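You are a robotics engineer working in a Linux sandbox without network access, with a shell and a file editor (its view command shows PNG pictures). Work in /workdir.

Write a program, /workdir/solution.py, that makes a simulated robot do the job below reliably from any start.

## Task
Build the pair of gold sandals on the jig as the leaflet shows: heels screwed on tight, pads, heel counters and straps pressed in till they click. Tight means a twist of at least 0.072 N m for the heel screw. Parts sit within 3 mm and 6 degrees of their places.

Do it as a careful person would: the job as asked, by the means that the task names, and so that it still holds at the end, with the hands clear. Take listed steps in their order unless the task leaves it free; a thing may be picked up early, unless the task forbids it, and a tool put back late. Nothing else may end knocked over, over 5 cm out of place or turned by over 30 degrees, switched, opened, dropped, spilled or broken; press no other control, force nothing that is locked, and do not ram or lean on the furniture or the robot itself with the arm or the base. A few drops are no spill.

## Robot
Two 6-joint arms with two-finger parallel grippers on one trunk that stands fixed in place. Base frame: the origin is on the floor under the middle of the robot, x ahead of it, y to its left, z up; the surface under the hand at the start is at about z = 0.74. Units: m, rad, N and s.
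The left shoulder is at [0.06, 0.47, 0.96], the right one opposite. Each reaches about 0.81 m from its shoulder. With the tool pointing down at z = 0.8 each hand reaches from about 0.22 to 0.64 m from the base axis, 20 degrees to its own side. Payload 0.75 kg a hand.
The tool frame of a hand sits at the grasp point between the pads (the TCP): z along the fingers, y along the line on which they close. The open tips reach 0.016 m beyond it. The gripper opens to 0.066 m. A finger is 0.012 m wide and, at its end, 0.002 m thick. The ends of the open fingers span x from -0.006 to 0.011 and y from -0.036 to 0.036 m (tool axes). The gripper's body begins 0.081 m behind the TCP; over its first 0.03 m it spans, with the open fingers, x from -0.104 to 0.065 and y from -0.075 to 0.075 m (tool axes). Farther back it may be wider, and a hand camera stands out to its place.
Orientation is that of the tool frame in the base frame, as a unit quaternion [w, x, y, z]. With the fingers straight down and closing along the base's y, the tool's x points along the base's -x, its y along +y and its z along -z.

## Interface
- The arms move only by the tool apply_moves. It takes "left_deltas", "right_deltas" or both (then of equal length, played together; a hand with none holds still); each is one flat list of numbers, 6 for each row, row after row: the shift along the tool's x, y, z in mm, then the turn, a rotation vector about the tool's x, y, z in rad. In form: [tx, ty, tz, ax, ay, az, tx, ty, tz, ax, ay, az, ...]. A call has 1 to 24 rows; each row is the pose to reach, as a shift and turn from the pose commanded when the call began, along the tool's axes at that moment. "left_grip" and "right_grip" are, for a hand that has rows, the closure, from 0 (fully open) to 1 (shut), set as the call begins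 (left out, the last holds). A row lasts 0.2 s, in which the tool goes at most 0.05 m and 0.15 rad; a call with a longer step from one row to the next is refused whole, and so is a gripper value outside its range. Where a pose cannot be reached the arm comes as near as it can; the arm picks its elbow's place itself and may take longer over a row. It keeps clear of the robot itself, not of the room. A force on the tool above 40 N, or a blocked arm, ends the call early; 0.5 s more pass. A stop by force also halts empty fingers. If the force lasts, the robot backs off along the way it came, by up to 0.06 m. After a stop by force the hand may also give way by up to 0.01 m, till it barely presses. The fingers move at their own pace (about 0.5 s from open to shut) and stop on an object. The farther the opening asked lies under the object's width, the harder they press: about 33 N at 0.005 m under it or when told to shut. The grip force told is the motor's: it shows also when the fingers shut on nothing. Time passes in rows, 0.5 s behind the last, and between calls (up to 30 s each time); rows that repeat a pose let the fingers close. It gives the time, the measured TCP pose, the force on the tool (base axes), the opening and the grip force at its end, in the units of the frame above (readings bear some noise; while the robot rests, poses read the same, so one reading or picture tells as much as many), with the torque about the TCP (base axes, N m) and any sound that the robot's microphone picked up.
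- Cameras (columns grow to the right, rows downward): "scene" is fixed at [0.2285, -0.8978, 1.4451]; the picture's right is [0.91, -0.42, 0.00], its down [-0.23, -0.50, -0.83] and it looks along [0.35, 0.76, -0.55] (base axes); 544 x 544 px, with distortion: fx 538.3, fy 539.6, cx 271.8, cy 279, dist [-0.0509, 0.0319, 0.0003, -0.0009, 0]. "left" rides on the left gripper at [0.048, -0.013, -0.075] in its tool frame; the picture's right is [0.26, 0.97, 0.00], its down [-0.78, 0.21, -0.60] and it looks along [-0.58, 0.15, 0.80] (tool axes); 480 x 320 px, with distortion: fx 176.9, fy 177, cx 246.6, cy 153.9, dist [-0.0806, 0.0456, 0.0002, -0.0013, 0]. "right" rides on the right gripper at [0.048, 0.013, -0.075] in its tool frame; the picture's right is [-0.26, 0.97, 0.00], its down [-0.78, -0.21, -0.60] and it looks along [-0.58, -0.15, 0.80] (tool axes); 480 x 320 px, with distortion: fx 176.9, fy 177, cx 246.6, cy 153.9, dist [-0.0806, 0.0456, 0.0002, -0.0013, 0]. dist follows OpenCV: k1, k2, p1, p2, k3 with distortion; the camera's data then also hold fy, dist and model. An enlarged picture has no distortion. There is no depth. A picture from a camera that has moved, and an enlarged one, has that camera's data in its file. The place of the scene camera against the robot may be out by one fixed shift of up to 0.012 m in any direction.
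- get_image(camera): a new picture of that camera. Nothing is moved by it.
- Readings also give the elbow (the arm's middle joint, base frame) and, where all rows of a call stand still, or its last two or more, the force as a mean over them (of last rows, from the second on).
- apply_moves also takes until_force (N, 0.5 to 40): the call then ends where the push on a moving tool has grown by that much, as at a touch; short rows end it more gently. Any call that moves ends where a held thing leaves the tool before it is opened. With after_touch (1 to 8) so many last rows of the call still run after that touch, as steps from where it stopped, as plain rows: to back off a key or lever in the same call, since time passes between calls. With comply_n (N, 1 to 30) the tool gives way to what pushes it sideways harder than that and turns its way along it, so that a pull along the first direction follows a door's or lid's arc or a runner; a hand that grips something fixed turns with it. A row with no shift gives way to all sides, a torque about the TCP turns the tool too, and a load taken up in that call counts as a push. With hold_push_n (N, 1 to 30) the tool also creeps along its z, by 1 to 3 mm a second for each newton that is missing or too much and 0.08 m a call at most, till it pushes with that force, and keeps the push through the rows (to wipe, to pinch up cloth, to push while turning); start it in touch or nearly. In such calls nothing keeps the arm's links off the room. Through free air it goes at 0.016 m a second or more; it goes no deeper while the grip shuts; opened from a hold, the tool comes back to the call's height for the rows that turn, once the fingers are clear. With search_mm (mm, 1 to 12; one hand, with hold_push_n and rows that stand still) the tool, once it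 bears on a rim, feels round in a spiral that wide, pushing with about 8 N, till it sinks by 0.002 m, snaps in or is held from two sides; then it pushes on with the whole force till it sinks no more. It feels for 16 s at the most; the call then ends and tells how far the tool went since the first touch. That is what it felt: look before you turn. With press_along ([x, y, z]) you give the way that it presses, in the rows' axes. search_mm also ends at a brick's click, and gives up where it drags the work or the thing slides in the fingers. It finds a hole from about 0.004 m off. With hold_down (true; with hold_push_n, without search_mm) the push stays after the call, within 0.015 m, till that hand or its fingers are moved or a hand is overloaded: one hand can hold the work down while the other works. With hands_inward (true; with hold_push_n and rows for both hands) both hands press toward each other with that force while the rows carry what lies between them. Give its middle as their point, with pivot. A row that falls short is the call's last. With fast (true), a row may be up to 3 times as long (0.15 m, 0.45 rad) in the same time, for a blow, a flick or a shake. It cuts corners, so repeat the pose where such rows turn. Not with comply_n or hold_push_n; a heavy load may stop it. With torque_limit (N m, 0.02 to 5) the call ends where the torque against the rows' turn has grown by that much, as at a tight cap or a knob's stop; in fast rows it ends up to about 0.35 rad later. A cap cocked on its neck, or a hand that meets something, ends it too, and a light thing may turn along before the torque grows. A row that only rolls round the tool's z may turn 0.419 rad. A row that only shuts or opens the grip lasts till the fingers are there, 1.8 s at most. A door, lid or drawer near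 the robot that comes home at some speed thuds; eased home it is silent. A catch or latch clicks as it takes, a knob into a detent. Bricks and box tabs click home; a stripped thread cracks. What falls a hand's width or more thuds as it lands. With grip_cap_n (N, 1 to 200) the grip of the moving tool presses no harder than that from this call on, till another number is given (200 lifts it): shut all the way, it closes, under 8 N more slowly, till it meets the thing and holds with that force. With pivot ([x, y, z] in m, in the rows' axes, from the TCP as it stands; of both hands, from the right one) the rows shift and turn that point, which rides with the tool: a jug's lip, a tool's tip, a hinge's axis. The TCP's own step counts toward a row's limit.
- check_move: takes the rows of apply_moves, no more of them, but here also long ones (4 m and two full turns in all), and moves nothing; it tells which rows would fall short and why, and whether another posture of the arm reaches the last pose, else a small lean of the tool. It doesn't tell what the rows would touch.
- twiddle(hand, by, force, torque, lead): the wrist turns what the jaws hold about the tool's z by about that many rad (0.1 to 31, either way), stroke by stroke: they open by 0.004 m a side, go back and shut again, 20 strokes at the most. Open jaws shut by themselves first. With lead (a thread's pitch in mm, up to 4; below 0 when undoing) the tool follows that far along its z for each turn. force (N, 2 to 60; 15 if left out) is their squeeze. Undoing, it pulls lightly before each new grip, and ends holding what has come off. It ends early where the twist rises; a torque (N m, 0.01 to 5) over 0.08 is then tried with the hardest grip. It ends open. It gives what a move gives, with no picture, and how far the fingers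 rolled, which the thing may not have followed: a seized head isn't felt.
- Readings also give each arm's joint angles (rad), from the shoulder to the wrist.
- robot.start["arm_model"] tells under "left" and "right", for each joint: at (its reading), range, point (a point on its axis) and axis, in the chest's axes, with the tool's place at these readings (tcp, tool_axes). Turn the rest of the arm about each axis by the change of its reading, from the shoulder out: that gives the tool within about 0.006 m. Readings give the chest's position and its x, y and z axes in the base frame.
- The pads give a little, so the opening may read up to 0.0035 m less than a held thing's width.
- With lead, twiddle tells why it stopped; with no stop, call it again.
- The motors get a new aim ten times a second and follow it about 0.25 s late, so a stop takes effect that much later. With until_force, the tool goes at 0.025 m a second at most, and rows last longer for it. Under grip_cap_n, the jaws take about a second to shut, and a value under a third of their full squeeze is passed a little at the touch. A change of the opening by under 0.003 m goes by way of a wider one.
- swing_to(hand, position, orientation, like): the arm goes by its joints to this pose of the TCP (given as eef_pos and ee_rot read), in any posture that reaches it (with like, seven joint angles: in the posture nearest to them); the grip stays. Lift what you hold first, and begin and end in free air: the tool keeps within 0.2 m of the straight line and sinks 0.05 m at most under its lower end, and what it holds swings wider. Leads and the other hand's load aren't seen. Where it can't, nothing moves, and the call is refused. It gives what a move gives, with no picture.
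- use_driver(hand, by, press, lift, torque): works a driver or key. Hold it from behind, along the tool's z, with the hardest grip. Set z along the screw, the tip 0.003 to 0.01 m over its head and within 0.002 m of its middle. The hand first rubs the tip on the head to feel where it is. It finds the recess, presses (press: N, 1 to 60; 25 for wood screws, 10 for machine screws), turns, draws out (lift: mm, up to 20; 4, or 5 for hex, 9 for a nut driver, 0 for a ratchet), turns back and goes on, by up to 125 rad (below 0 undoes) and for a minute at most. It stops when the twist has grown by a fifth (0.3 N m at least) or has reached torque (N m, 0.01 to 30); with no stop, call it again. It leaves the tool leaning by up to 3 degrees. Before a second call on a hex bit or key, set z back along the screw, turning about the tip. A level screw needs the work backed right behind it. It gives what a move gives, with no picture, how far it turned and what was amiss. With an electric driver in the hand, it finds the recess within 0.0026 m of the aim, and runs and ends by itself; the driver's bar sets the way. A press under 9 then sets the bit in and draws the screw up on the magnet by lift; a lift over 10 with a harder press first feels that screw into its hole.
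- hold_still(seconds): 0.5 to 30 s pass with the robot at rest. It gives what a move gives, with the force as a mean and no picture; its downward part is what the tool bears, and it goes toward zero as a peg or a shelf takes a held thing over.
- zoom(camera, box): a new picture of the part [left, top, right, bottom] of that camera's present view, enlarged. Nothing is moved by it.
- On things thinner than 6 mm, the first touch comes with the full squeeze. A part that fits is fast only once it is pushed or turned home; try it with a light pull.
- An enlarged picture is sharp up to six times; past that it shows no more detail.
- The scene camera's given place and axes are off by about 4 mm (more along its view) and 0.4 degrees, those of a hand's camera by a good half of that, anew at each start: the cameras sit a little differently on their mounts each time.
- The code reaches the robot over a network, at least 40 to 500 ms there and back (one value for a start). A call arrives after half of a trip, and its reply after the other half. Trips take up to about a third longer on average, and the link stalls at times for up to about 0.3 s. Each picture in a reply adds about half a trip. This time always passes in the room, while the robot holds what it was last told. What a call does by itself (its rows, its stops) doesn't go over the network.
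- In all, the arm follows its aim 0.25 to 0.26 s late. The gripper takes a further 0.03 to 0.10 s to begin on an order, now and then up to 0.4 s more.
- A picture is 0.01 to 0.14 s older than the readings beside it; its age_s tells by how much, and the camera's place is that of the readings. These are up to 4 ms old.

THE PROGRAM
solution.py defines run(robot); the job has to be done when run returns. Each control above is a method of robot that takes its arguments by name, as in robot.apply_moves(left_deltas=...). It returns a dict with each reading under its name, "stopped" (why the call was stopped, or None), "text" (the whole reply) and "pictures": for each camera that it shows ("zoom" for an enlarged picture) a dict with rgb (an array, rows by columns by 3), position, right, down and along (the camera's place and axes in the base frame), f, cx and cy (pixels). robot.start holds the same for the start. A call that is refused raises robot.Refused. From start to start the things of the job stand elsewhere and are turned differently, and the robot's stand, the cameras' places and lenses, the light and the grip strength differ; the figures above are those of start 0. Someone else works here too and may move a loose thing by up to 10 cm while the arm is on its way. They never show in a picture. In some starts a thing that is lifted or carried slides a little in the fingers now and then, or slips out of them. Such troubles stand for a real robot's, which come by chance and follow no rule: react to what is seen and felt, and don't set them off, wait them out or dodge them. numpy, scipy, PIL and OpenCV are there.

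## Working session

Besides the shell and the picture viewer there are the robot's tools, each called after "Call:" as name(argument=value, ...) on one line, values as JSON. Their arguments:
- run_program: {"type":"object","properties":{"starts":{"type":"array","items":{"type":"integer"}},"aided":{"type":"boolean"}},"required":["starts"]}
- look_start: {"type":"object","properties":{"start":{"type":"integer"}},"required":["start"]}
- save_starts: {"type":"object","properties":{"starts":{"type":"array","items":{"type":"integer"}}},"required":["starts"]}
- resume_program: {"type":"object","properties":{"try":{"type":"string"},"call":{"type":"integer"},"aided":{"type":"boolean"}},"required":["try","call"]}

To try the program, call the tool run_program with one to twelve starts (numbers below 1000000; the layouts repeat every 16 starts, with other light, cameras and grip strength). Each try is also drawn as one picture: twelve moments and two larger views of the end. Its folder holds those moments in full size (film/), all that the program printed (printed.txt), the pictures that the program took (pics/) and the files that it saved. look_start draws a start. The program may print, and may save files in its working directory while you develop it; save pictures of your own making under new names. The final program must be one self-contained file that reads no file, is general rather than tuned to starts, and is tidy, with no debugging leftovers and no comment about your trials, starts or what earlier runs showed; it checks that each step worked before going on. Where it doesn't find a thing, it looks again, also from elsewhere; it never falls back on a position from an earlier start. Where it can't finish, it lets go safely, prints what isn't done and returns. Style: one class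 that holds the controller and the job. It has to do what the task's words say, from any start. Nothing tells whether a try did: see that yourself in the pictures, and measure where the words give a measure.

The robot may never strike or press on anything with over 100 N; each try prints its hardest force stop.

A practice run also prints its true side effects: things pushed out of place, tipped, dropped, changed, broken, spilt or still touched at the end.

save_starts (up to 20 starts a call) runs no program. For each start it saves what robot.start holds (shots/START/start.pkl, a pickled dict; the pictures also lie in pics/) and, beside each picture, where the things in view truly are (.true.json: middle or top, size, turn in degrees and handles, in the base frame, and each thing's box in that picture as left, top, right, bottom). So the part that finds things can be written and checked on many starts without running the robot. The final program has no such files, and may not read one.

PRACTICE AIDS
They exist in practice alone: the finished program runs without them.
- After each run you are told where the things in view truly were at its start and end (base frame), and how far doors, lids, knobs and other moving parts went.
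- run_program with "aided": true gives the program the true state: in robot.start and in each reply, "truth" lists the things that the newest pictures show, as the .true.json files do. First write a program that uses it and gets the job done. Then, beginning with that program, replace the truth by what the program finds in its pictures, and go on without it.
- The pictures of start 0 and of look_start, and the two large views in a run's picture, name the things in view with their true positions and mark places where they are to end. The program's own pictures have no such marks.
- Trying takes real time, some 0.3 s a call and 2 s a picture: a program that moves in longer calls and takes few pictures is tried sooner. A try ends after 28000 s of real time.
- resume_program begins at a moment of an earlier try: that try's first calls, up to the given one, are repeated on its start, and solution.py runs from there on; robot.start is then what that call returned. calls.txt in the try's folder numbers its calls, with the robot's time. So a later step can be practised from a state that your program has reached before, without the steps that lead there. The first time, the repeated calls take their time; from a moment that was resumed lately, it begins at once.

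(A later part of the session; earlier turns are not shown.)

```bash
cd /workdir; ls; wc -l src/*
```

```text
exp
pics
runs
shots
solution.py
src
start0
tmp
tools
      0 src/__pycache__
     82 src/a_geom.py
    165 src/b_mesh.py
    193 src/c_models.py
    263 src/d_vision.py
    145 src/e_arm.py
    302 src/f_plan.py
    327 src/g_find.py
    317 src/j_core.py
    242 src/k_see.py
     90 src/l_choose.py
    395 src/m_handle.py
   2521 total
```

```bash
cd /workdir; cat src/j_core.py
```

```text
# ---------------------------------------------------------------- the controller and the job

PARKED = np.array([-0.3, -0.3, 1.6, 0, 1.75, 0])
TABLE_HEIGHT = 0.74
CRUISING = 0.08
BENCH = ((-0.205, -0.56), (0.42, 0.64))
STEPS = ("heel", "sole", "screw", "pad", "counter", "wide", "bow")
CLICKING = STEPS[3:]
SPECKS = {"screw": 0.004, "pad": 0.014}
# So many mishaps are borne in one step.
PATIENCE = 12
# How far a part that has not clicked may be out: level and in height (mm), in lean and in turn (degrees).
FITS = {"heel": (1.5, 1.2, 2, 2.5), "sole": (2.6, 1.5, 1.5, 2), "screw": (2.8, 9, 15, 180),
        **dict.fromkeys(CLICKING, (2.5, 5, 12, 5))}
# The point between the fingertips that goes onto a screw, and its height between strokes.
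SPINDLE, OVER_HEAD = np.array([0.5, 0, 16.2]) * MM, 8 * MM
# The roll at which a stroke of the wrist begins, its longest and its shortest length (rad).
STROKE_START, LONG_STROKE, SHORT_STROKE = -1.7, 4.4, 0.85
# How far a screw sinks for each radian, and by how many it has to be turned till it is down.
THREAD, RUN_DOWN = 0.8 * MM / (2 * math.pi), 37.5
# Where the left camera looks on its round (x, y), and from where (azimuth, height).
TOUR = ((0, 0.28, 3.14, 1.2), (-0.1, 0.13, 2.2, 1.0), (0, 0, 2.0, 0.6), (-0.12, 0.1, 0.8, 1.1),
        (0.12, 0.3, 1.7, 1.0), (-0.08, 0.38, 0, 1.2), (0, 0.46, -1.5, 1.0), (0.2, 0.42, -2.5, 0.9),
        (0.17, 0.38, 2.6, 1.2))


def make_arm(hand):
    return Record(hand=hand, base=pose(shoulder_of(hand)), bias=np.zeros(15), sightings=[],
                  joints=None, aim=None, aim_known=False, slack=np.zeros((2, 6)),
                  gap=WIDEST, opening=WIDEST, squeeze=0.0, twist=0.0, held=None, spinning=False)


def make_kind(name, shape, fold, seat, lead, entry, proud=0.0, side=1, top=None):
    """A kind of part, with its grasps and the turns that leave it looking the same.

    In mm: its seat on the shoe, the point of it that goes in first, how far above the seat that
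    point enters, how far above the seat the part is let go, and the height at which it is pressed.
    """
    grasps, lead = grasps_for(skinned(shape), pinches(name.split()[-1], side)), np.array(lead) * MM
    return Record(name=name, shape=shape, grasps=grasps, presses=pokes(top) if top else grasps[central(grasps, lead)],
                  turns=np.array([pose(turn=EZ * angle) for angle in around(fold)]),
                  seat=pose(np.array(seat) * MM), lead=lead, entry=entry * MM, proud=proud * MM)


def make_kinds():
    kinds = [make_kind("heel", heel_shape(), 1, (0, 0, 0), (0, 0, 0), 5.8),
             make_kind("screw", screw_shape(), 24, (0, 0, SEAT_TOP), (0, 0, -15), 15, 8),
             make_kind("pad", pad_shape(), 24, (0, 0, SEAT_TOP + 0.6), (0, 0, 0), 3.5, top=5.4),
             make_kind("counter", counter_shape(), 1, (0, 0, SEAT_TOP), (7, 0, -6), 6.4),
             make_kind("wide", strap_shape("wide"), 2, (124, 0, 8.3), (0, 0, -6), 6.4, top=41.6),
             make_kind("bow", strap_shape("bow"), 2, (168, 0, TOE_TOP), (0, 0, -6), 6.4, top=34.5)]
    kinds += [make_kind(hand + " sole", sole_shape(SIDE[hand]), 1, (0, 0, 0), (14, 0, HEEL_TOP), 5, 0, SIDE[hand])
              for hand in HANDS]
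    return {kind.name: kind for kind in kinds}


def rolled(arm):
    """How far the last joint is commanded to be turned, clockwise as seen from the hand."""
    return -SIDE[arm.hand] * arm.aim[5]


def middle_of(part):
    return apply(world(part), part.shape.middle)


def resting(part):
    """A part's pose, raised where it was measured to be sunk into the bench."""
    return shifted(world(part), np.clip(sunk(part) + MM, 0, 3.5 * MM) * EZ)


class Cobbler:
    """Builds the pair of sandals."""

    def __init__(self, robot):
        self.robot = robot
        self.arms = {hand: make_arm(hand) for hand in HANDS}
        self.kinds = make_kinds()
        self.table = node(np.eye(4), shape=table_shape())
        self.board = node(np.eye(4), shape=board_shape())
        self.jig = node(np.eye(4), shape=jig_shape())
        self.driver = node(pose((0.102, -0.378, 0.015), -86.5 * DEG * EY), shape=driver_shape())
        self.leaflet = node(pose((0.18, 0, 0), EY * LEAFLET_LEAN), shape=leaflet_shape(300))
        self.fixed = [self.table, self.board, self.jig, self.driver, self.leaflet]
        self.limbs = Record(fingers=[finger_shape(side) for side in (1, -1)], palm=palm_shape(),
                            lens=lens_shape(), link=link_shape())
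        self.parts = []
        for hand in HANDS:
            self.add_part(hand + " sole", pose(np.array([-76, 180 * SIDE[hand], MAT_TOP]) * MM))
            self.add_part("pad", pose(np.array([-125, 285 * SIDE[hand], 17.7]) * MM))
        self.shoes = {side: {} for side in HANDS}
        self.clicks = 0
        self.note(robot.start)
        for arm in self.arms.values():
            arm.aim = arm.joints + lag(arm.hand, arm.joints)[0]

    def add_part(self, name, frame):
        kind = self.kinds[name]
        self.parts.append(node(frame, shape=kind.shape, kind=kind, fast=False, in_doubt=False, missed=[],
                               turned=0.0))
        return self.parts[-1]

    def bodies(self, *but):
        return [body for body in self.fixed + self.parts if not among(body, but)]

    def other(self, arm):
        return self.arms[OTHER[arm.hand]]

    # ------------------------------------------------------------ moving

    def note(self, reply):
        """Take in the readings of a reply."""
        for arm in self.arms.values():
            arm.joints, arm.gap = read_joints(arm.hand, reply), reply[arm.hand + "_finger_gap"]
            arm.squeeze = reply[arm.hand + "_finger_force"]
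            arm.twist = -np.dot(reply[arm.hand + "_moment"], forward(arm.hand, arm.joints)[:3, 2])
            if arm.held is not None:
                arm.held.parent.local = tool_at(arm, arm.joints)
        heard = " ".join(line for line in reply["text"].splitlines() if line.startswith("heard"))
        for sound in re.findall("snap|pop", heard):
            self.hear(sound == "snap")
        return reply

    def hear(self, click):
        """A part has clicked in, or popped out again: of those that can have, the nearest to a hand."""
        tips = np.array([apply(tool_at(arm, arm.joints), TIP) for arm in self.arms.values()])
        parts = [part for part in self.parts if part.kind.name in CLICKING and part.fast != click
                 and abs(middle_of(part)[1]) < SOCKET_Y * MM + 0.015]
        if parts:
            min(parts, key=lambda part: room(level(tips, 0), [part], 1.0)).fast = click
        self.clicks += click

    def send(self, arm, aims, gap=None):
        """Command a run of joint angles, one for each row."""
        poses = [forward(arm.hand, arm.aim)]
        for before, aim in zip([arm.aim] + list(aims), aims):
            shift, turn = apart(forward(arm.hand, aim), poses[-1])
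            cuts = int(max(shift / 0.047, turn / 0.142)) + 1
            poses += [forward(arm.hand, joints) for joints in np.linspace(before, aim, cuts + 1)[1:]]
        for first in range(0, len(poses) - 1, 24):
            self.play(arm, inv(poses[first]) @ poses[first + 1:first + 25], gap)
        arm.aim = aims[-1]

    def play(self, arm, rows, gap=None):
        """One call of rows, each a pose as seen from the one commanded now."""
        order = {arm.hand + "_deltas": [float(v) for row in rows for v in (*row[:3, 3] / MM, *rotvec(row))]}
        if gap is not None:
            order[arm.hand + "_grip"] = float(np.clip(1 - gap / WIDEST, 0, 1))
        reply = self.note(self.robot.apply_moves(**order))
        if reply["stopped"] or "out of reach" in reply["text"]:
            arm.aim, arm.aim_known = arm.joints, False
            raise RuntimeError(reply["stopped"] or "the %s arm fell short" % arm.hand)

    def roll(self, arm, by):
        """Turn the last joint alone, clockwise as seen from the hand."""
        self.play(arm, [pose(turn=EZ * angle) for angle in np.linspace(0, by, int(abs(by) / 0.41) + 2)[1:]])
        arm.aim = arm.aim - SIDE[arm.hand] * by * np.eye(6)[5]

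    def swing(self, arm, joints):
        """Go by the joints through free air. This also makes the commanded pose known again."""
        aim = joints + lag(arm.hand, joints)[0]
        tool = shifted(forward(arm.hand, aim), shoulder_of(arm.hand))
        x, y, z, w = Rotation.from_matrix(tool[:3, :3]).as_quat().tolist()
        self.note(self.robot.swing_to(hand=arm.hand, position=tool[:3, 3].tolist(),
                                      orientation=[w, x, y, z], like=np.insert(aim, 2, 0).tolist()))
        arm.aim, arm.aim_known = aim, True

    def follow(self, arm, path, pace, gap=None, force=0, point=0):
        """Take the joints along a path, leading each by its sag and friction; pace is m a row.

        With a force, the tool leans down on a point all the while.
        """
        path = np.vstack([arm.joints, path])
        tools = [forward(arm.hand, joints) for joints in path]
        strides = np.array([apart(a, b) for a, b in zip(tools, tools[1:])]) / (pace, min(8 * pace, 0.125))
        gone = np.r_[0, np.cumsum(strides.max(1) + 1e-9)]
        speeds = np.r_[0.5, np.ones(int(gone[-1])), 0.5, 0.25] if gone[-1] > 1 else np.ones(1)
        marks = np.r_[0, np.cumsum(speeds)] * gone[-1] / speeds.sum()
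        rows = np.array([np.interp(marks, gone, column) for column in path.T]).T
        aims, way = [], np.zeros(6)
        for before, joints in zip(rows, rows[1:]):
            way = np.clip(way + (joints - before) / 0.0006, -1, 1)
            sag, friction = lag(arm.hand, joints)
            middle = joints + sag + arm.slack.mean(0) + (force and force * leaning(arm, joints, point))
            aims.append(middle + way * (friction + (arm.slack[1] - arm.slack[0]) / 2))
        self.send(arm, aims + [aims[-1], middle], gap)
        short, run = path[-1] - arm.joints, rows[-1] - rows[max(len(rows) - 4, 0)]
        if np.abs(short).max() < 0.03 and arm.aim_known and arm.joints[2] > STEADY_ELBOW and not force:
            for k, sign in enumerate((-1, 1)):
                arm.slack[k] += 0.35 * np.clip(short, -0.008, 0.008) * (way == sign) * (run * sign > 0.008)

    def line(self, arm, start, goal):
        """Joints along the straight line between two tool poses."""
        step = offset(goal, start)
        count = int(np.linalg.norm(step * (1, 1, 1, 0.2, 0.2, 0.2)) / 0.008) + 2
        return joints_for(arm, np.array([nudged(start, step * k) for k in np.linspace(0, 1, count)]))

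    def glide(self, arm, goal, pace=0.01, gap=None):
        self.follow(arm, self.line(arm, tool_at(arm, arm.joints), goal)[1:], pace, gap)

    def settle(self, arm, goal, within, point=TIP, tries=12):
        """Correct the tool till a point of it is within so many mm (level, height) of its goal.

        The joints stick and slip, so those that are nearly right are left alone, and each try asks less.
        """
        for done in range(tries):
            wrong = self.miss(arm, goal, point)[:3] / MM
            if np.all((np.hypot(*wrong[:2]), abs(wrong[2])) < np.multiply(within, 1 + 0.13 * done)):
                return
            if np.abs(wrong).max() > 4:
                self.glide(arm, goal, 0.004)
            else:
                change = small_move(arm, self.miss(arm, goal, point), point)
                self.follow(arm, [arm.joints + change * (np.abs(change) > FINEST_STEP)], 0.004)

    def nudge(self, arm, step, point):
        self.send(arm, [arm.aim + small_move(arm, step, point)])

    def miss(self, arm, goal, point):
        """The step that would take a point of the tool, and its axes, to their goal."""
        return offset(goal @ pose(point), tool_at(arm, arm.joints) @ pose(point))

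    def grip(self, arm, gap):
        self.send(arm, [arm.aim] * (3 if gap else 5), gap)

    def push(self, arm, force, point):
        """Lean down on a point of the work with so many newtons."""
        lead = force * leaning(arm, arm.joints, point)
        sag, friction = lag(arm.hand, arm.joints)
        aim = arm.joints + sag + arm.slack.mean(0) + lead + np.clip(3 * lead, -0.7 * friction, 0.7 * friction)
        self.send(arm, list(np.linspace(arm.aim, aim, 3)[1:]))

    def creep(self, arm, goal, point, gate, depth):
        """Lower the tool to a goal in small steps, keeping a point of it over its place.

        It slows down at the height of the gate, where the fit begins, and ends at the given
        height, at a click, or where it sinks no more. Gives the height that is left.
        """
        sag, friction = lag(arm.hand, arm.joints)
        way = joints_for(arm, shifted(tool_at(arm, arm.joints), -2 * MM * EZ)) - arm.joints
        lead = np.clip(way / 0.001, -1, 1) * 0.8 * (friction + (arm.slack[1] - arm.slack[0]) / 2)
        self.send(arm, list(np.linspace(arm.aim, arm.joints + sag + arm.slack.mean(0) + lead, 4)[1:]))
        clicks, stalled, most = self.clicks, 0.0, np.repeat([1.5 * MM, 0.01], 3)
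        for _ in range(45):
            wrong = self.miss(arm, goal, point)
            height = -wrong[2]
            if height < depth or self.clicks > clicks or stalled > (4.5 if height < gate + 2 * MM else 10) * MM:
                break
            step = np.clip(0.7 * wrong, -most, most) * (0.3 if height < gate - 1.5 * MM else 1)
            step[2] = -np.clip(0.3 * abs(height - gate), 0.8 * MM, 2.5 * MM)
            if 0 < height - gate < 2.5 * MM and np.hypot(*wrong[:2]) > 0.55 * MM:
                step[2] = -0.25 * MM
            self.nudge(arm, step, point)
            gained = height + self.miss(arm, goal, point)[2]
            stalled = max(stalled - step[2] - gained, 0) * (0.6 if gained > 0.5 * MM else 1)
        return height

    def clearance(self, arm, balls, enough):
        """The least room that balls on an arm have from things, from the other arm and from the trunk."""
        other = self.other(arm)
        return np.array([room(balls, self.bodies(arm.held), enough).min(),
                         between(balls, arm_balls(other, other.joints)).min(), off_trunk(arm, balls).min()])

    def raised(self, arm, joints, height):
        """The joints with the tool lifted to a height, and drawn in where the arm is stretched."""
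        tool = tool_at(arm, joints)
        rise = max(height - tool[2, 3], 0)
        inward = unit((arm.base[:3, 3] - tool[:3, 3]) * (1, 1, 0))
        options = joints_for(arm, np.array([shifted(tool, rise * (EZ + k * inward)) for k in (0, 0.3, 0.7)]))
        return np.clip(options[np.argmax(np.minimum(leeway(options), 0.05))], JOINT_LOW - 0.1, JOINT_HIGH + 0.1)

    def route(self, arm, goal):
        """The lowest clear path of joints to the goal, or None. Only its ends dip among the parts."""
        ends = np.array([arm_balls(arm, joints) for joints in (arm.joints, goal)])
        wanted = np.clip(self.clearance(arm, ends, 0.025) - 3 * MM, (-np.inf, 0.015, -0.03), (0.02, 0.035, 0))
        for detour, height in itertools.product((0, 0.35, 0.7, 1), (0, 0.11, 0.15, 0.2, 0.28)):
            corners = [arm.joints, self.raised(arm, arm.joints, height), self.raised(arm, goal, height), goal]
            if detour:
                corners[2:2] = [c + detour * (PARKED - c) * (1, 1, 1, 1, 1, 0) for c in corners[1:3]]
            path = np.vstack([np.linspace(a, b, 2 + int(np.abs((b - a) * (5, 5, 4, 2, 2, 1)).max() / 0.15))[1:]
                              for a, b in zip(corners, corners[1:])])
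            balls = np.array([arm_balls(arm, joints) for joints in path])
            away = np.linalg.norm(balls[:, None, 0, :2] - ends[:, 0, :2], axis=-1)
            floor = np.minimum((lowest(ends) - 0.012 + 0.7 * away).min(1), CRUISING)
            if np.all(lowest(balls) > floor) and np.all(self.clearance(arm, balls, 0.025) > wanted):
                return path
        return None

    def travel(self, arm, goal, gap=None):
        """Go through free air to a tool pose; an idle other arm makes way if it has to."""
        path = self.route(arm, joints_for(arm, goal))
        if path is None and self.other(arm).held is None:
            self.park(self.other(arm))
            path = self.route(arm, joints_for(arm, goal))
        if path is None:
            raise RuntimeError("no clear way for the %s arm" % arm.hand)
        self.follow(arm, path, 0.04 if arm.held is None else 0.025, gap)

    def park(self, arm):
        path = self.route(arm, PARKED) if np.abs(arm.joints - PARKED).max() > 0.05 else None
        if path is not None:
            self.follow(arm, path, 0.04)

    def approach(self, arm, before, goal, gap=None):
        """Travel to a pose from which the tool will go on to a goal; an idle other arm keeps away."""
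        other = self.other(arm)
        balls = np.array([arm_balls(arm, joints_for(arm, tool)) for tool in (before, goal)])
        if other.held is None and between(balls, arm_balls(other, other.joints)).min() < 0.045:
            self.park(other)
        self.travel(arm, before, gap)

    def back_off(self, arm, distance=0.045):
        """Draw the open fingers out along their length."""
        path = self.line(arm, tool_at(arm, arm.joints), tool_at(arm, arm.joints) @ pose(-distance * EZ))
        self.follow(arm, path[1:3], 0.004)
        self.follow(arm, path[3:], 0.015)
```

```bash
cd /workdir; cat src/k_see.py src/l_choose.py
```

```text
    # ------------------------------------------------------------ looking

    def blinds(self, arm, joints):
        """The arm's parts, as things that block a view."""
        tool = tool_at(arm, joints)
        shoulder, _, elbow, wrist = apply(shifted(arm.base, arm.bias[12:]),
                                          chain(arm.hand, joints + arm.bias[:6])[2][:4])
        return ([node(tool @ pose(EY * side * arm.gap / 2), shape=shape)
                 for side, shape in zip((1, -1), self.limbs.fingers)]
                + [node(tool, shape=self.limbs.palm), node(tool @ mount_of(arm), shape=self.limbs.lens)]
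                + [node(pose(a, facing(unit(b - a), EY + 0.1 * EX)), shape=self.limbs.link)
                   for a, b in ((shoulder, elbow), (elbow, wrist))])

    def snap(self, arm, point=None, radius=0.0):
        """A picture from a hand's camera: all of it, or enlarged round a point."""
        camera = tool_at(arm, arm.joints) @ mount_of(arm)
        lens = self.robot.start["pictures"][arm.hand]
        size = np.array(lens["rgb"].shape[1::-1])
        middle = half = size / 2
        if point is not None:
            seen = apply(inv(camera), point)
            scale = lens["f"] / max(seen[2], 0.02)
            half = half * np.clip(radius * scale / half[1], 1 / 6, 1)
            middle = np.clip(seen[:2] * scale * 0.985 + (lens["cx"], lens["cy"]), half, size - half)
        box = [int(v) for v in np.round(np.r_[middle - half, middle + half])]
        picture = self.robot.zoom(camera=arm.hand, box=box)["pictures"]["zoom"]
        view = make_view(picture, node(camera), self.blinds(self.other(arm), self.other(arm).joints))
        view.blinds += [node(inv(camera) @ own.local, view.camera, own.shape) for own in self.blinds(arm, arm.joints)]
        view.joints = arm.joints
        balance(view, self.bodies())
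        return view

    def lock_on(self, view, pivot, sigma):
        """Move a view's camera till the colours of the board lie where the picture shows them."""
        grid = np.stack(np.meshgrid(np.arange(-0.195, 0.2, 0.012), np.arange(-0.47, 0.47, 0.012)), -1)
        rays = unit(level(grid.reshape(-1, 2), 0) - 5 * EZ)
        depth, paint, _ = cast(5 * EZ, rays, self.bodies())
        plain = np.isin(paint, (TABLE, MAT, JIG, WHITE, WOOD, CREAM))
        step = search_pose(view, 5 * EZ + rays[plain] * depth[plain, None], paint[plain], pivot, sigma)
        view.camera.local = inv(nudged(pose(pivot), step) @ pose(-pivot)) @ view.camera.local
        balance(view, self.bodies())

    def find_board(self):
        """Place the board against the robot, roughly, with the scene camera."""
        height, width = self.robot.start["pictures"]["scene"]["rgb"].shape[:2]
        picture = self.robot.zoom(camera="scene", box=[0, 0, width, height])["pictures"]["zoom"]
        camera = pose(picture["position"], facing(unit(picture["along"]), picture["down"]))
        view = make_view(picture, node(shifted(camera, -TABLE_HEIGHT * EZ)))
        grid = np.stack(np.meshgrid(np.arange(0.1, 0.9, 0.01), np.arange(-0.7, 0.7, 0.01)), -1)
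        grid = level(grid.reshape(-1, 2), 0)
        green = lookup(paint_maps(view, [MAT], 1)[0], project(view, grid)[0]) > 0.6
        if green.sum() < 300:
            raise RuntimeError("the kit's board is not in sight")
        view.camera.local = shifted(view.camera.local, -np.percentile(grid[green], (3, 97), 0).mean(0))
        self.lock_on(view, np.zeros(3), (0.03, 0.04, 1e-4, 1e-4, 1e-4, 0.1))
        fit([view], self.landmarks(), self.bodies(), [loose(view.camera, spread((25, 25, 5), (0.3, 0.3, 1.5)))])
        for arm in self.arms.values():
            base = view.camera.local @ inv(camera)
            middle, turn = inv(base)[:3, 3], rot(EZ * rotvec(base)[2])
            arm.base = pose(turn @ (shoulder_of(arm.hand) - (*middle[:2], TABLE_HEIGHT)), turn)

    def landmarks(self):
        return [self.board, self.jig] + [p for p in self.parts if p.kind.name.endswith("sole") and not p.parent]

    def survey(self, arm):
        """A whole picture, from which the arm also learns how far out its readings are."""
        view = self.snap(arm)
        known = len(arm.sightings)
        if known < 2:
            self.lock_on(view, tool_at(arm, arm.joints)[:3, 3], [0.012] * 3 + [0.05] * 3)
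        result = fit([view], self.landmarks(), self.bodies(), [loose(view.camera, spread(10, 3) if known < 4 else spread(2, 0.6))],
                     (10, 5, 4) if known < 4 else (5, 4))
        if result.found.sum() > 200:
            doubt = 4 * result.covariance[0] + np.linalg.inv(spread(0.3, 0.08))
            arm.sightings.append((arm.joints, view.camera.local, np.linalg.inv(doubt)))
            calibrate(arm)
        return view

    def look_from(self, arm, point, azimuth, height, distance):
        """Bring the camera as near as can be to this way of looking at a point."""
        wanted = heading(azimuth) * math.cos(height) + EZ * math.sin(height)
        tool = self.viewpoint(arm, point, lambda towards, far: 20 * abs(far - distance) - 10 * towards @ wanted)
        if tool is not None:
            self.travel(arm, tool, WIDEST)
        return tool is not None

    def scan(self, arm, stops):
        """From each of these ways of looking, a whole picture and its four quarters enlarged."""
        wholes, quarters = [], []
        for x, y, azimuth, height in stops:
            if self.look_from(arm, (x, y, 0.03), azimuth, height, 0.25 if len(arm.sightings) > 2 else 0.31):
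                wholes.append(self.survey(arm))
                eye, rays = sight(wholes[-1], wholes[-1].size * list(itertools.product((0.25, 0.75), repeat=2)))
                quarters += [self.snap(arm, point, 0.46 * project(wholes[-1], point)[1]) for point in eye + rays]
            for view in wholes + quarters:
                view.smooth, view.camera.local = None, tool_at(arm, view.joints) @ mount_of(arm)
        return wholes, quarters

    def viewpoint(self, arm, points, liking, subject=None):
        """The best tool pose from which the camera sees these points, or None.

        liking(towards, distance) is the cost of looking from each direction and distance.
        """
        points = np.reshape(points, (-1, 3))
        azimuth, height, distance, roll = (v.ravel() for v in np.meshgrid(
            around(24), np.arange(15, 90, 14) * DEG, (0.16, 0.2, 0.25, 0.31, 0.38, 0.46), around(16)))
        towards = np.c_[np.cos(azimuth) * np.cos(height), np.sin(azimuth) * np.cos(height), np.sin(height)]
        cameras = np.tile(np.eye(4), (len(roll), 1, 1))
        cameras[:, :3, 3] = points.mean(0) + towards * distance[:, None]
        cameras[:, :3, :3] = (facing(-towards, -EZ) @ Rotation.from_rotvec(np.outer(roll, EZ)).as_matrix()
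                              @ rot(-0.35 * EX))
        tools = cameras @ inv(mount_of(arm))
        joints = joints_for(arm, tools)
        cost = liking(towards, distance) + 0.25 * np.abs(joints - arm.joints).max(1)
        good = np.flatnonzero((leeway(joints) > 0.08) & (cost < np.inf))
        hands = carried(tools[good], hand_balls(WIDEST))
        good = good[(lowest(hands) > CRUISING) & (off_trunk(arm, hands) > 0.02)]
        other, best = self.other(arm), (np.inf, None)
        around_it = self.bodies(subject) + self.blinds(other, other.joints)
        for k in good[np.argsort(cost[good])][:400]:
            if cost[k] > best[0]:
                break
            things, arms, _ = self.clearance(arm, arm_balls(arm, joints[k]), 0.03)
            if things > 0.025 and arms > 0.045:
                eye = cameras[k, :3, 3]
                depth = cast(eye, unit(points - eye), around_it + self.blinds(arm, joints[k])[:2])[0]
                hidden = np.mean(depth < np.linalg.norm(points - eye, axis=1) - 3 * MM)
                if cost[k] + 4 * hidden < best[0] and self.route(arm, joints[k]) is not None:
                    best = (cost[k] + 4 * hidden, tools[k])
        return best[1]

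    def inspect(self, point, radius, count, subject=None, seen=()):
        """Enlarged pictures of a place from different sides, also from those in seen."""
        points = point + 0.4 * radius * np.array([0 * EX, EX, -EX, EY, -EY])
        views, seen = [], list(seen)

        def liking(towards, distance):
            again = sum(np.maximum(towards @ way, 0) ** 2 + 0.4 * (towards[:, :2] @ way[:2]) ** 2 for way in seen)
            return 5 * abs(towards[:, 2] - 0.65) + 8 * np.maximum(distance, 3.2 * radius - distance) + 2.5 * again

        for arm in self.free_arms(point):
            while len(views) < count:
                tool = self.viewpoint(arm, points, liking, subject)
                if tool is None:
                    break
                self.travel(arm, tool, WIDEST)
                views.append(self.snap(arm, point, radius))
                seen.append(unit(views[-1].camera.local[:3, 3] - point))
        return views

    def free_arms(self, point):
        """The arms that hold nothing, the nearer to a point first; the other gets out of its way."""
        arms = sorted((arm for arm in self.arms.values() if arm.held is None),
                      key=lambda arm: np.linalg.norm(arm.base[:3, 3] - point))
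        if len(arms) > 1 and np.linalg.norm((tool_at(arms[1], arms[1].joints)[:3, 3] - point)[:2]) < 0.25:
            self.park(arms[1])
        return arms

    def watch(self, arm, points, subject):
        """Bring the other hand's camera to look across this arm's work. Gives the arms that see it."""
        other = self.other(arm)
        own = unit((tool_at(arm, arm.joints) @ mount_of(arm))[:3, 3] - points.mean(0))
        tool = None if other.held is not None else self.viewpoint(
            other, points, lambda towards, far: 5 * abs(towards[:, 2] - 0.45) + 6 * far + 3 * (towards @ own) ** 2, subject)
        if tool is None:
            return [arm]
        self.travel(other, tool, WIDEST)
        return [arm, other]

    def measure(self, views, part, doubt=(3, 6), marks=(), reaches=(16, 8, 4)):
        """Fit a part to pictures, and to the marks in them. Gives the share of its outline found."""
        free = [loose(part, spread(*doubt))]
        free += [loose(mark, spread((0.7, 0.7, 0.2), (0.2, 0.2, 0.5))) for mark in marks if among(mark, self.parts)]
        free += [loose(view.camera, spread(1, 0.15) if marks else spread(0.4, 0.08)) for view in views]
        result = fit(views, [part, *marks], self.bodies(), free, reaches)
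        share = result.found[0] / (result.shown[0] + 8)
        if share < SEEN:
            for item in free:
                item.frame.local = item.about
        return share

    def glance(self, arms, part):
        return [self.snap(arm, middle_of(part), part.shape.radius + 0.01) for arm in arms]

    # ------------------------------------------------------------ finding

    def missing(self):
        """The kinds of which a part has yet to be found."""
        return [kind for name, kind in self.kinds.items()
                if sum(part.kind is kind for part in self.parts) < (1 if "sole" in name else 2)]

    def examine(self, point, kinds):
        """Look closely at a place, and take note of a part of these kinds if one lies there."""
        views = self.inspect(point, 0.011 + 1.2 * max(kind.shape.radius for kind in kinds), 3)
        found = recognise(views, self.bodies(), kinds, point) if len(views) > 1 else None
        if found is not None and found.share > RECOGNISED and not any(
                np.linalg.norm(middle_of(part) - middle_of(found)) < 6 * MM
                for part in self.parts if part.kind is found.kind):
            return self.add_part(found.kind.name, found.local)
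        return None

    def comb(self, views, low, high):
        """Examine the places at which pictures of a stretch of the bench hint at missing parts."""
        votes, tried = poll(views, self.bodies(), low, high), []
        for _ in range(14):
            kinds = [kind for kind in self.missing() if kind.name not in SPECKS]
            points = [point for point in lumps(votes, self.bodies())
                      if all(np.linalg.norm(point - other) > 0.015 for other in tried)]
            if not kinds or not points:
                break
            tried.append(min(points, key=lambda point: room(level([point], 0), self.parts, 0.03) < 0.022))
            self.examine(tried[-1], kinds)
        for kind in (kind for kind in self.missing() if kind.name in SPECKS):
            for point in specks(poll(views, self.bodies(), low, high) if tried else votes, SPECKS[kind.name])[:14]:
                if among(kind, self.missing()):
                    self.examine(point, [kind])

    def search_bench(self):
        """Look over the whole bench for the leaflet and for all parts that are missing."""
        wholes, quarters = [], []
        for arm in self.arms.values():
            if arm.held is None:
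                side = SIDE[arm.hand]
                views = self.scan(arm, [(x, side * y, side * azimuth, height) for x, y, azimuth, height in TOUR])
                wholes, quarters = wholes + views[0], quarters + views[1]
                self.park(arm)
        frame = find_leaflet(wholes, self.bodies(self.leaflet))
        if frame is not None:
            self.leaflet.local, self.leaflet.shape = frame, leaflet_shape(220)
        self.comb(quarters, *BENCH)

    def find_again(self, part):
        """Look for a part where it was last, and then round about."""
        self.parts = [other for other in self.parts if other is not part]
        point = middle_of(part)
        found = self.examine(point, [part.kind])
        if found is not None:
            found.missed = part.missed
            return
        stops = [(*point[:2], azimuth, 1.0) for azimuth in around(4)]
        self.comb(self.scan(self.free_arms(point)[0], stops)[1], *np.clip(point[:2] + [[-0.16], [0.16]], *BENCH))

    # ------------------------------------------------------------ planning

    def goal_costs(self, arm, part, grasps, goal):
        """For each grasp, the cost of putting the part in with it, and the part's best pose for that."""
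        frames = shifted(goal, (part.kind.proud + (len(grasps) == 1) * 1.5 * MM) * EZ) @ part.kind.turns
        if len(frames) > 2:
            best = np.argmin(strain(arm, frames[:, None] @ grasps.tool)
                             + 0.08 * np.abs(joints_for(arm, frames[:, None] @ grasps.tool)[..., 5]), 0)
            turned = holds(part.kind.turns[best] @ grasps.tool, grasps.width, grasps.opening, grasps.cost)
            cost = effort(arm, turned, frames[:1], self.bodies(part))[0]
        else:
            cost = effort(arm, grasps, frames, self.bodies(part))
            best, cost = cost.argmin(0), cost.min(0)
        return cost, goal @ part.kind.turns[best]

    def plan(self, part, goal):
        """The cheapest run of grasps, passed from hand to hand, that takes a part to its goal.

        Gives its cost and, for each grasp, the arm, the grasp and where the part is when taken.
        """
        grasps, bodies, holder = part.kind.grasps, self.bodies(part), self.holder(part)
        if holder is not None:
            grasps = np.concatenate([self.present_grasp(holder), grasps]).view(np.recarray)
        own = grasps.cost + sum(1.5 * alike(grasps, tool) for tool in part.missed)
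        ends, picks, pool = {}, {}, assorted(grasps, own, 160, 0.55)
        for hand, arm in self.arms.items():
            ends[hand], picks[hand] = self.goal_costs(arm, part, grasps, goal)[0], own + np.inf
            if holder is None:
                picks[hand] = own + effort(arm, grasps, resting(part)[None], bodies)[0]
            elif holder is arm:
                picks[hand][0], ends[hand][0] = 0, self.goal_costs(arm, part, grasps[:1], goal)[0][0]
            for cost, count in ((picks[hand] + ends[hand], 1), (picks[hand], 16), (own + ends[hand], 24)):
                pool += assorted(grasps, cost, count, 0.4)
        pool, queue, seen, order = np.unique(pool), [], set(), itertools.count()

        def consider(cost, run):
            hand, k, _ = run[-1]
            least = cost + min(ends[hand][k], PASS_COST + 1 + min(ends[OTHER[hand]].min(), PASS_COST + 1))
            if least < np.inf and (hand, k) not in seen:
                heapq.heappush(queue, (least, next(order), cost, run))

        for hand, k in itertools.product(HANDS, pool):
            consider(picks[hand][k], [(hand, k, world(part))])
        best = (np.inf, [])
        while queue and queue[0][0] < best[0] - 0.5:
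            cost, run = heapq.heappop(queue)[2:]
            hand, k, frame = run[-1]
            if (hand, k) in seen:
                continue
            if frame is None:
                more, frame = meeting(self.arms[OTHER[hand]], grasps[[run[-2][1]]], self.arms[hand], grasps[[k]], bodies)
                consider(cost + more, run[:-1] + [(hand, k, frame)])
                continue
            seen.add((hand, k))
            if cost + ends[hand][k] < best[0]:
                best = (cost + ends[hand][k], run)
            for j, more in zip(pool, jostling(grasps[[k]], grasps[pool], own[pool])):
                consider(cost + PASS_COST + more, run + [(OTHER[hand], j, None)])
        return best[0], [(self.arms[hand], grasps[[k]], frame) for hand, k, frame in best[1]]

    def holder(self, part):
        return next((arm for arm in self.arms.values() if arm.held is part), None)

    def present_grasp(self, arm):
        return holds([inv(arm.held.local)], [arm.gap], [arm.opening], [0.0])

    def seat(self, step, side):
        """Where the part of a step belongs, going by the parts under it as they were measured."""
        shoe, frame = self.shoes[side], pose(np.array([SOCKET_X, SIDE[side] * SOCKET_Y, JIG_TOP]) * MM)
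        if step == "sole":
            dowel = self.kinds[side + " sole"].lead
            return shifted(frame, (apply(world(shoe["heel"]), dowel) - apply(frame, dowel)) * (1, 1, 0))
        return frame if step == "heel" else world(shoe["sole"]) @ self.kinds[step].seat

    def choose(self, step, sides):
        """Of the shoes that still need this step, the one to do first and the loose part for it."""
        used = [part for shoe in self.shoes.values() for part in shoe.values()]
        parts = sorted((part for part in self.parts if part.kind.name.endswith(step) and not among(part, used)),
                       key=lambda part: (part.kind.name, -middle_of(part)[1]))
        if len(parts) < len(sides):
            raise RuntimeError("a part is missing: " + step)
        best = (np.inf, [(sides[0], parts[0], 0.0, [])])
        for order in (parts, parts[::-1])[:len(sides) // 2 * (1 if step == "sole" else 2)]:
            if best[0] > 2 * PASS_COST:
                jobs = [(side, part, *self.plan(part, self.seat(step, side))) for side, part in zip(sides, order)]
                best = min(best, (sum(min(job[2], 99) for job in jobs), jobs), key=lambda pair: pair[0])
        # A part in the hand goes first, then one that an arm has to carry across the other shoe.
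        return max(best[1], key=lambda job: (self.holder(job[1]) is not None, bool(job[3]),
                                             bool(job[3]) and job[3][-1][0].hand != job[0]))[:2]
```

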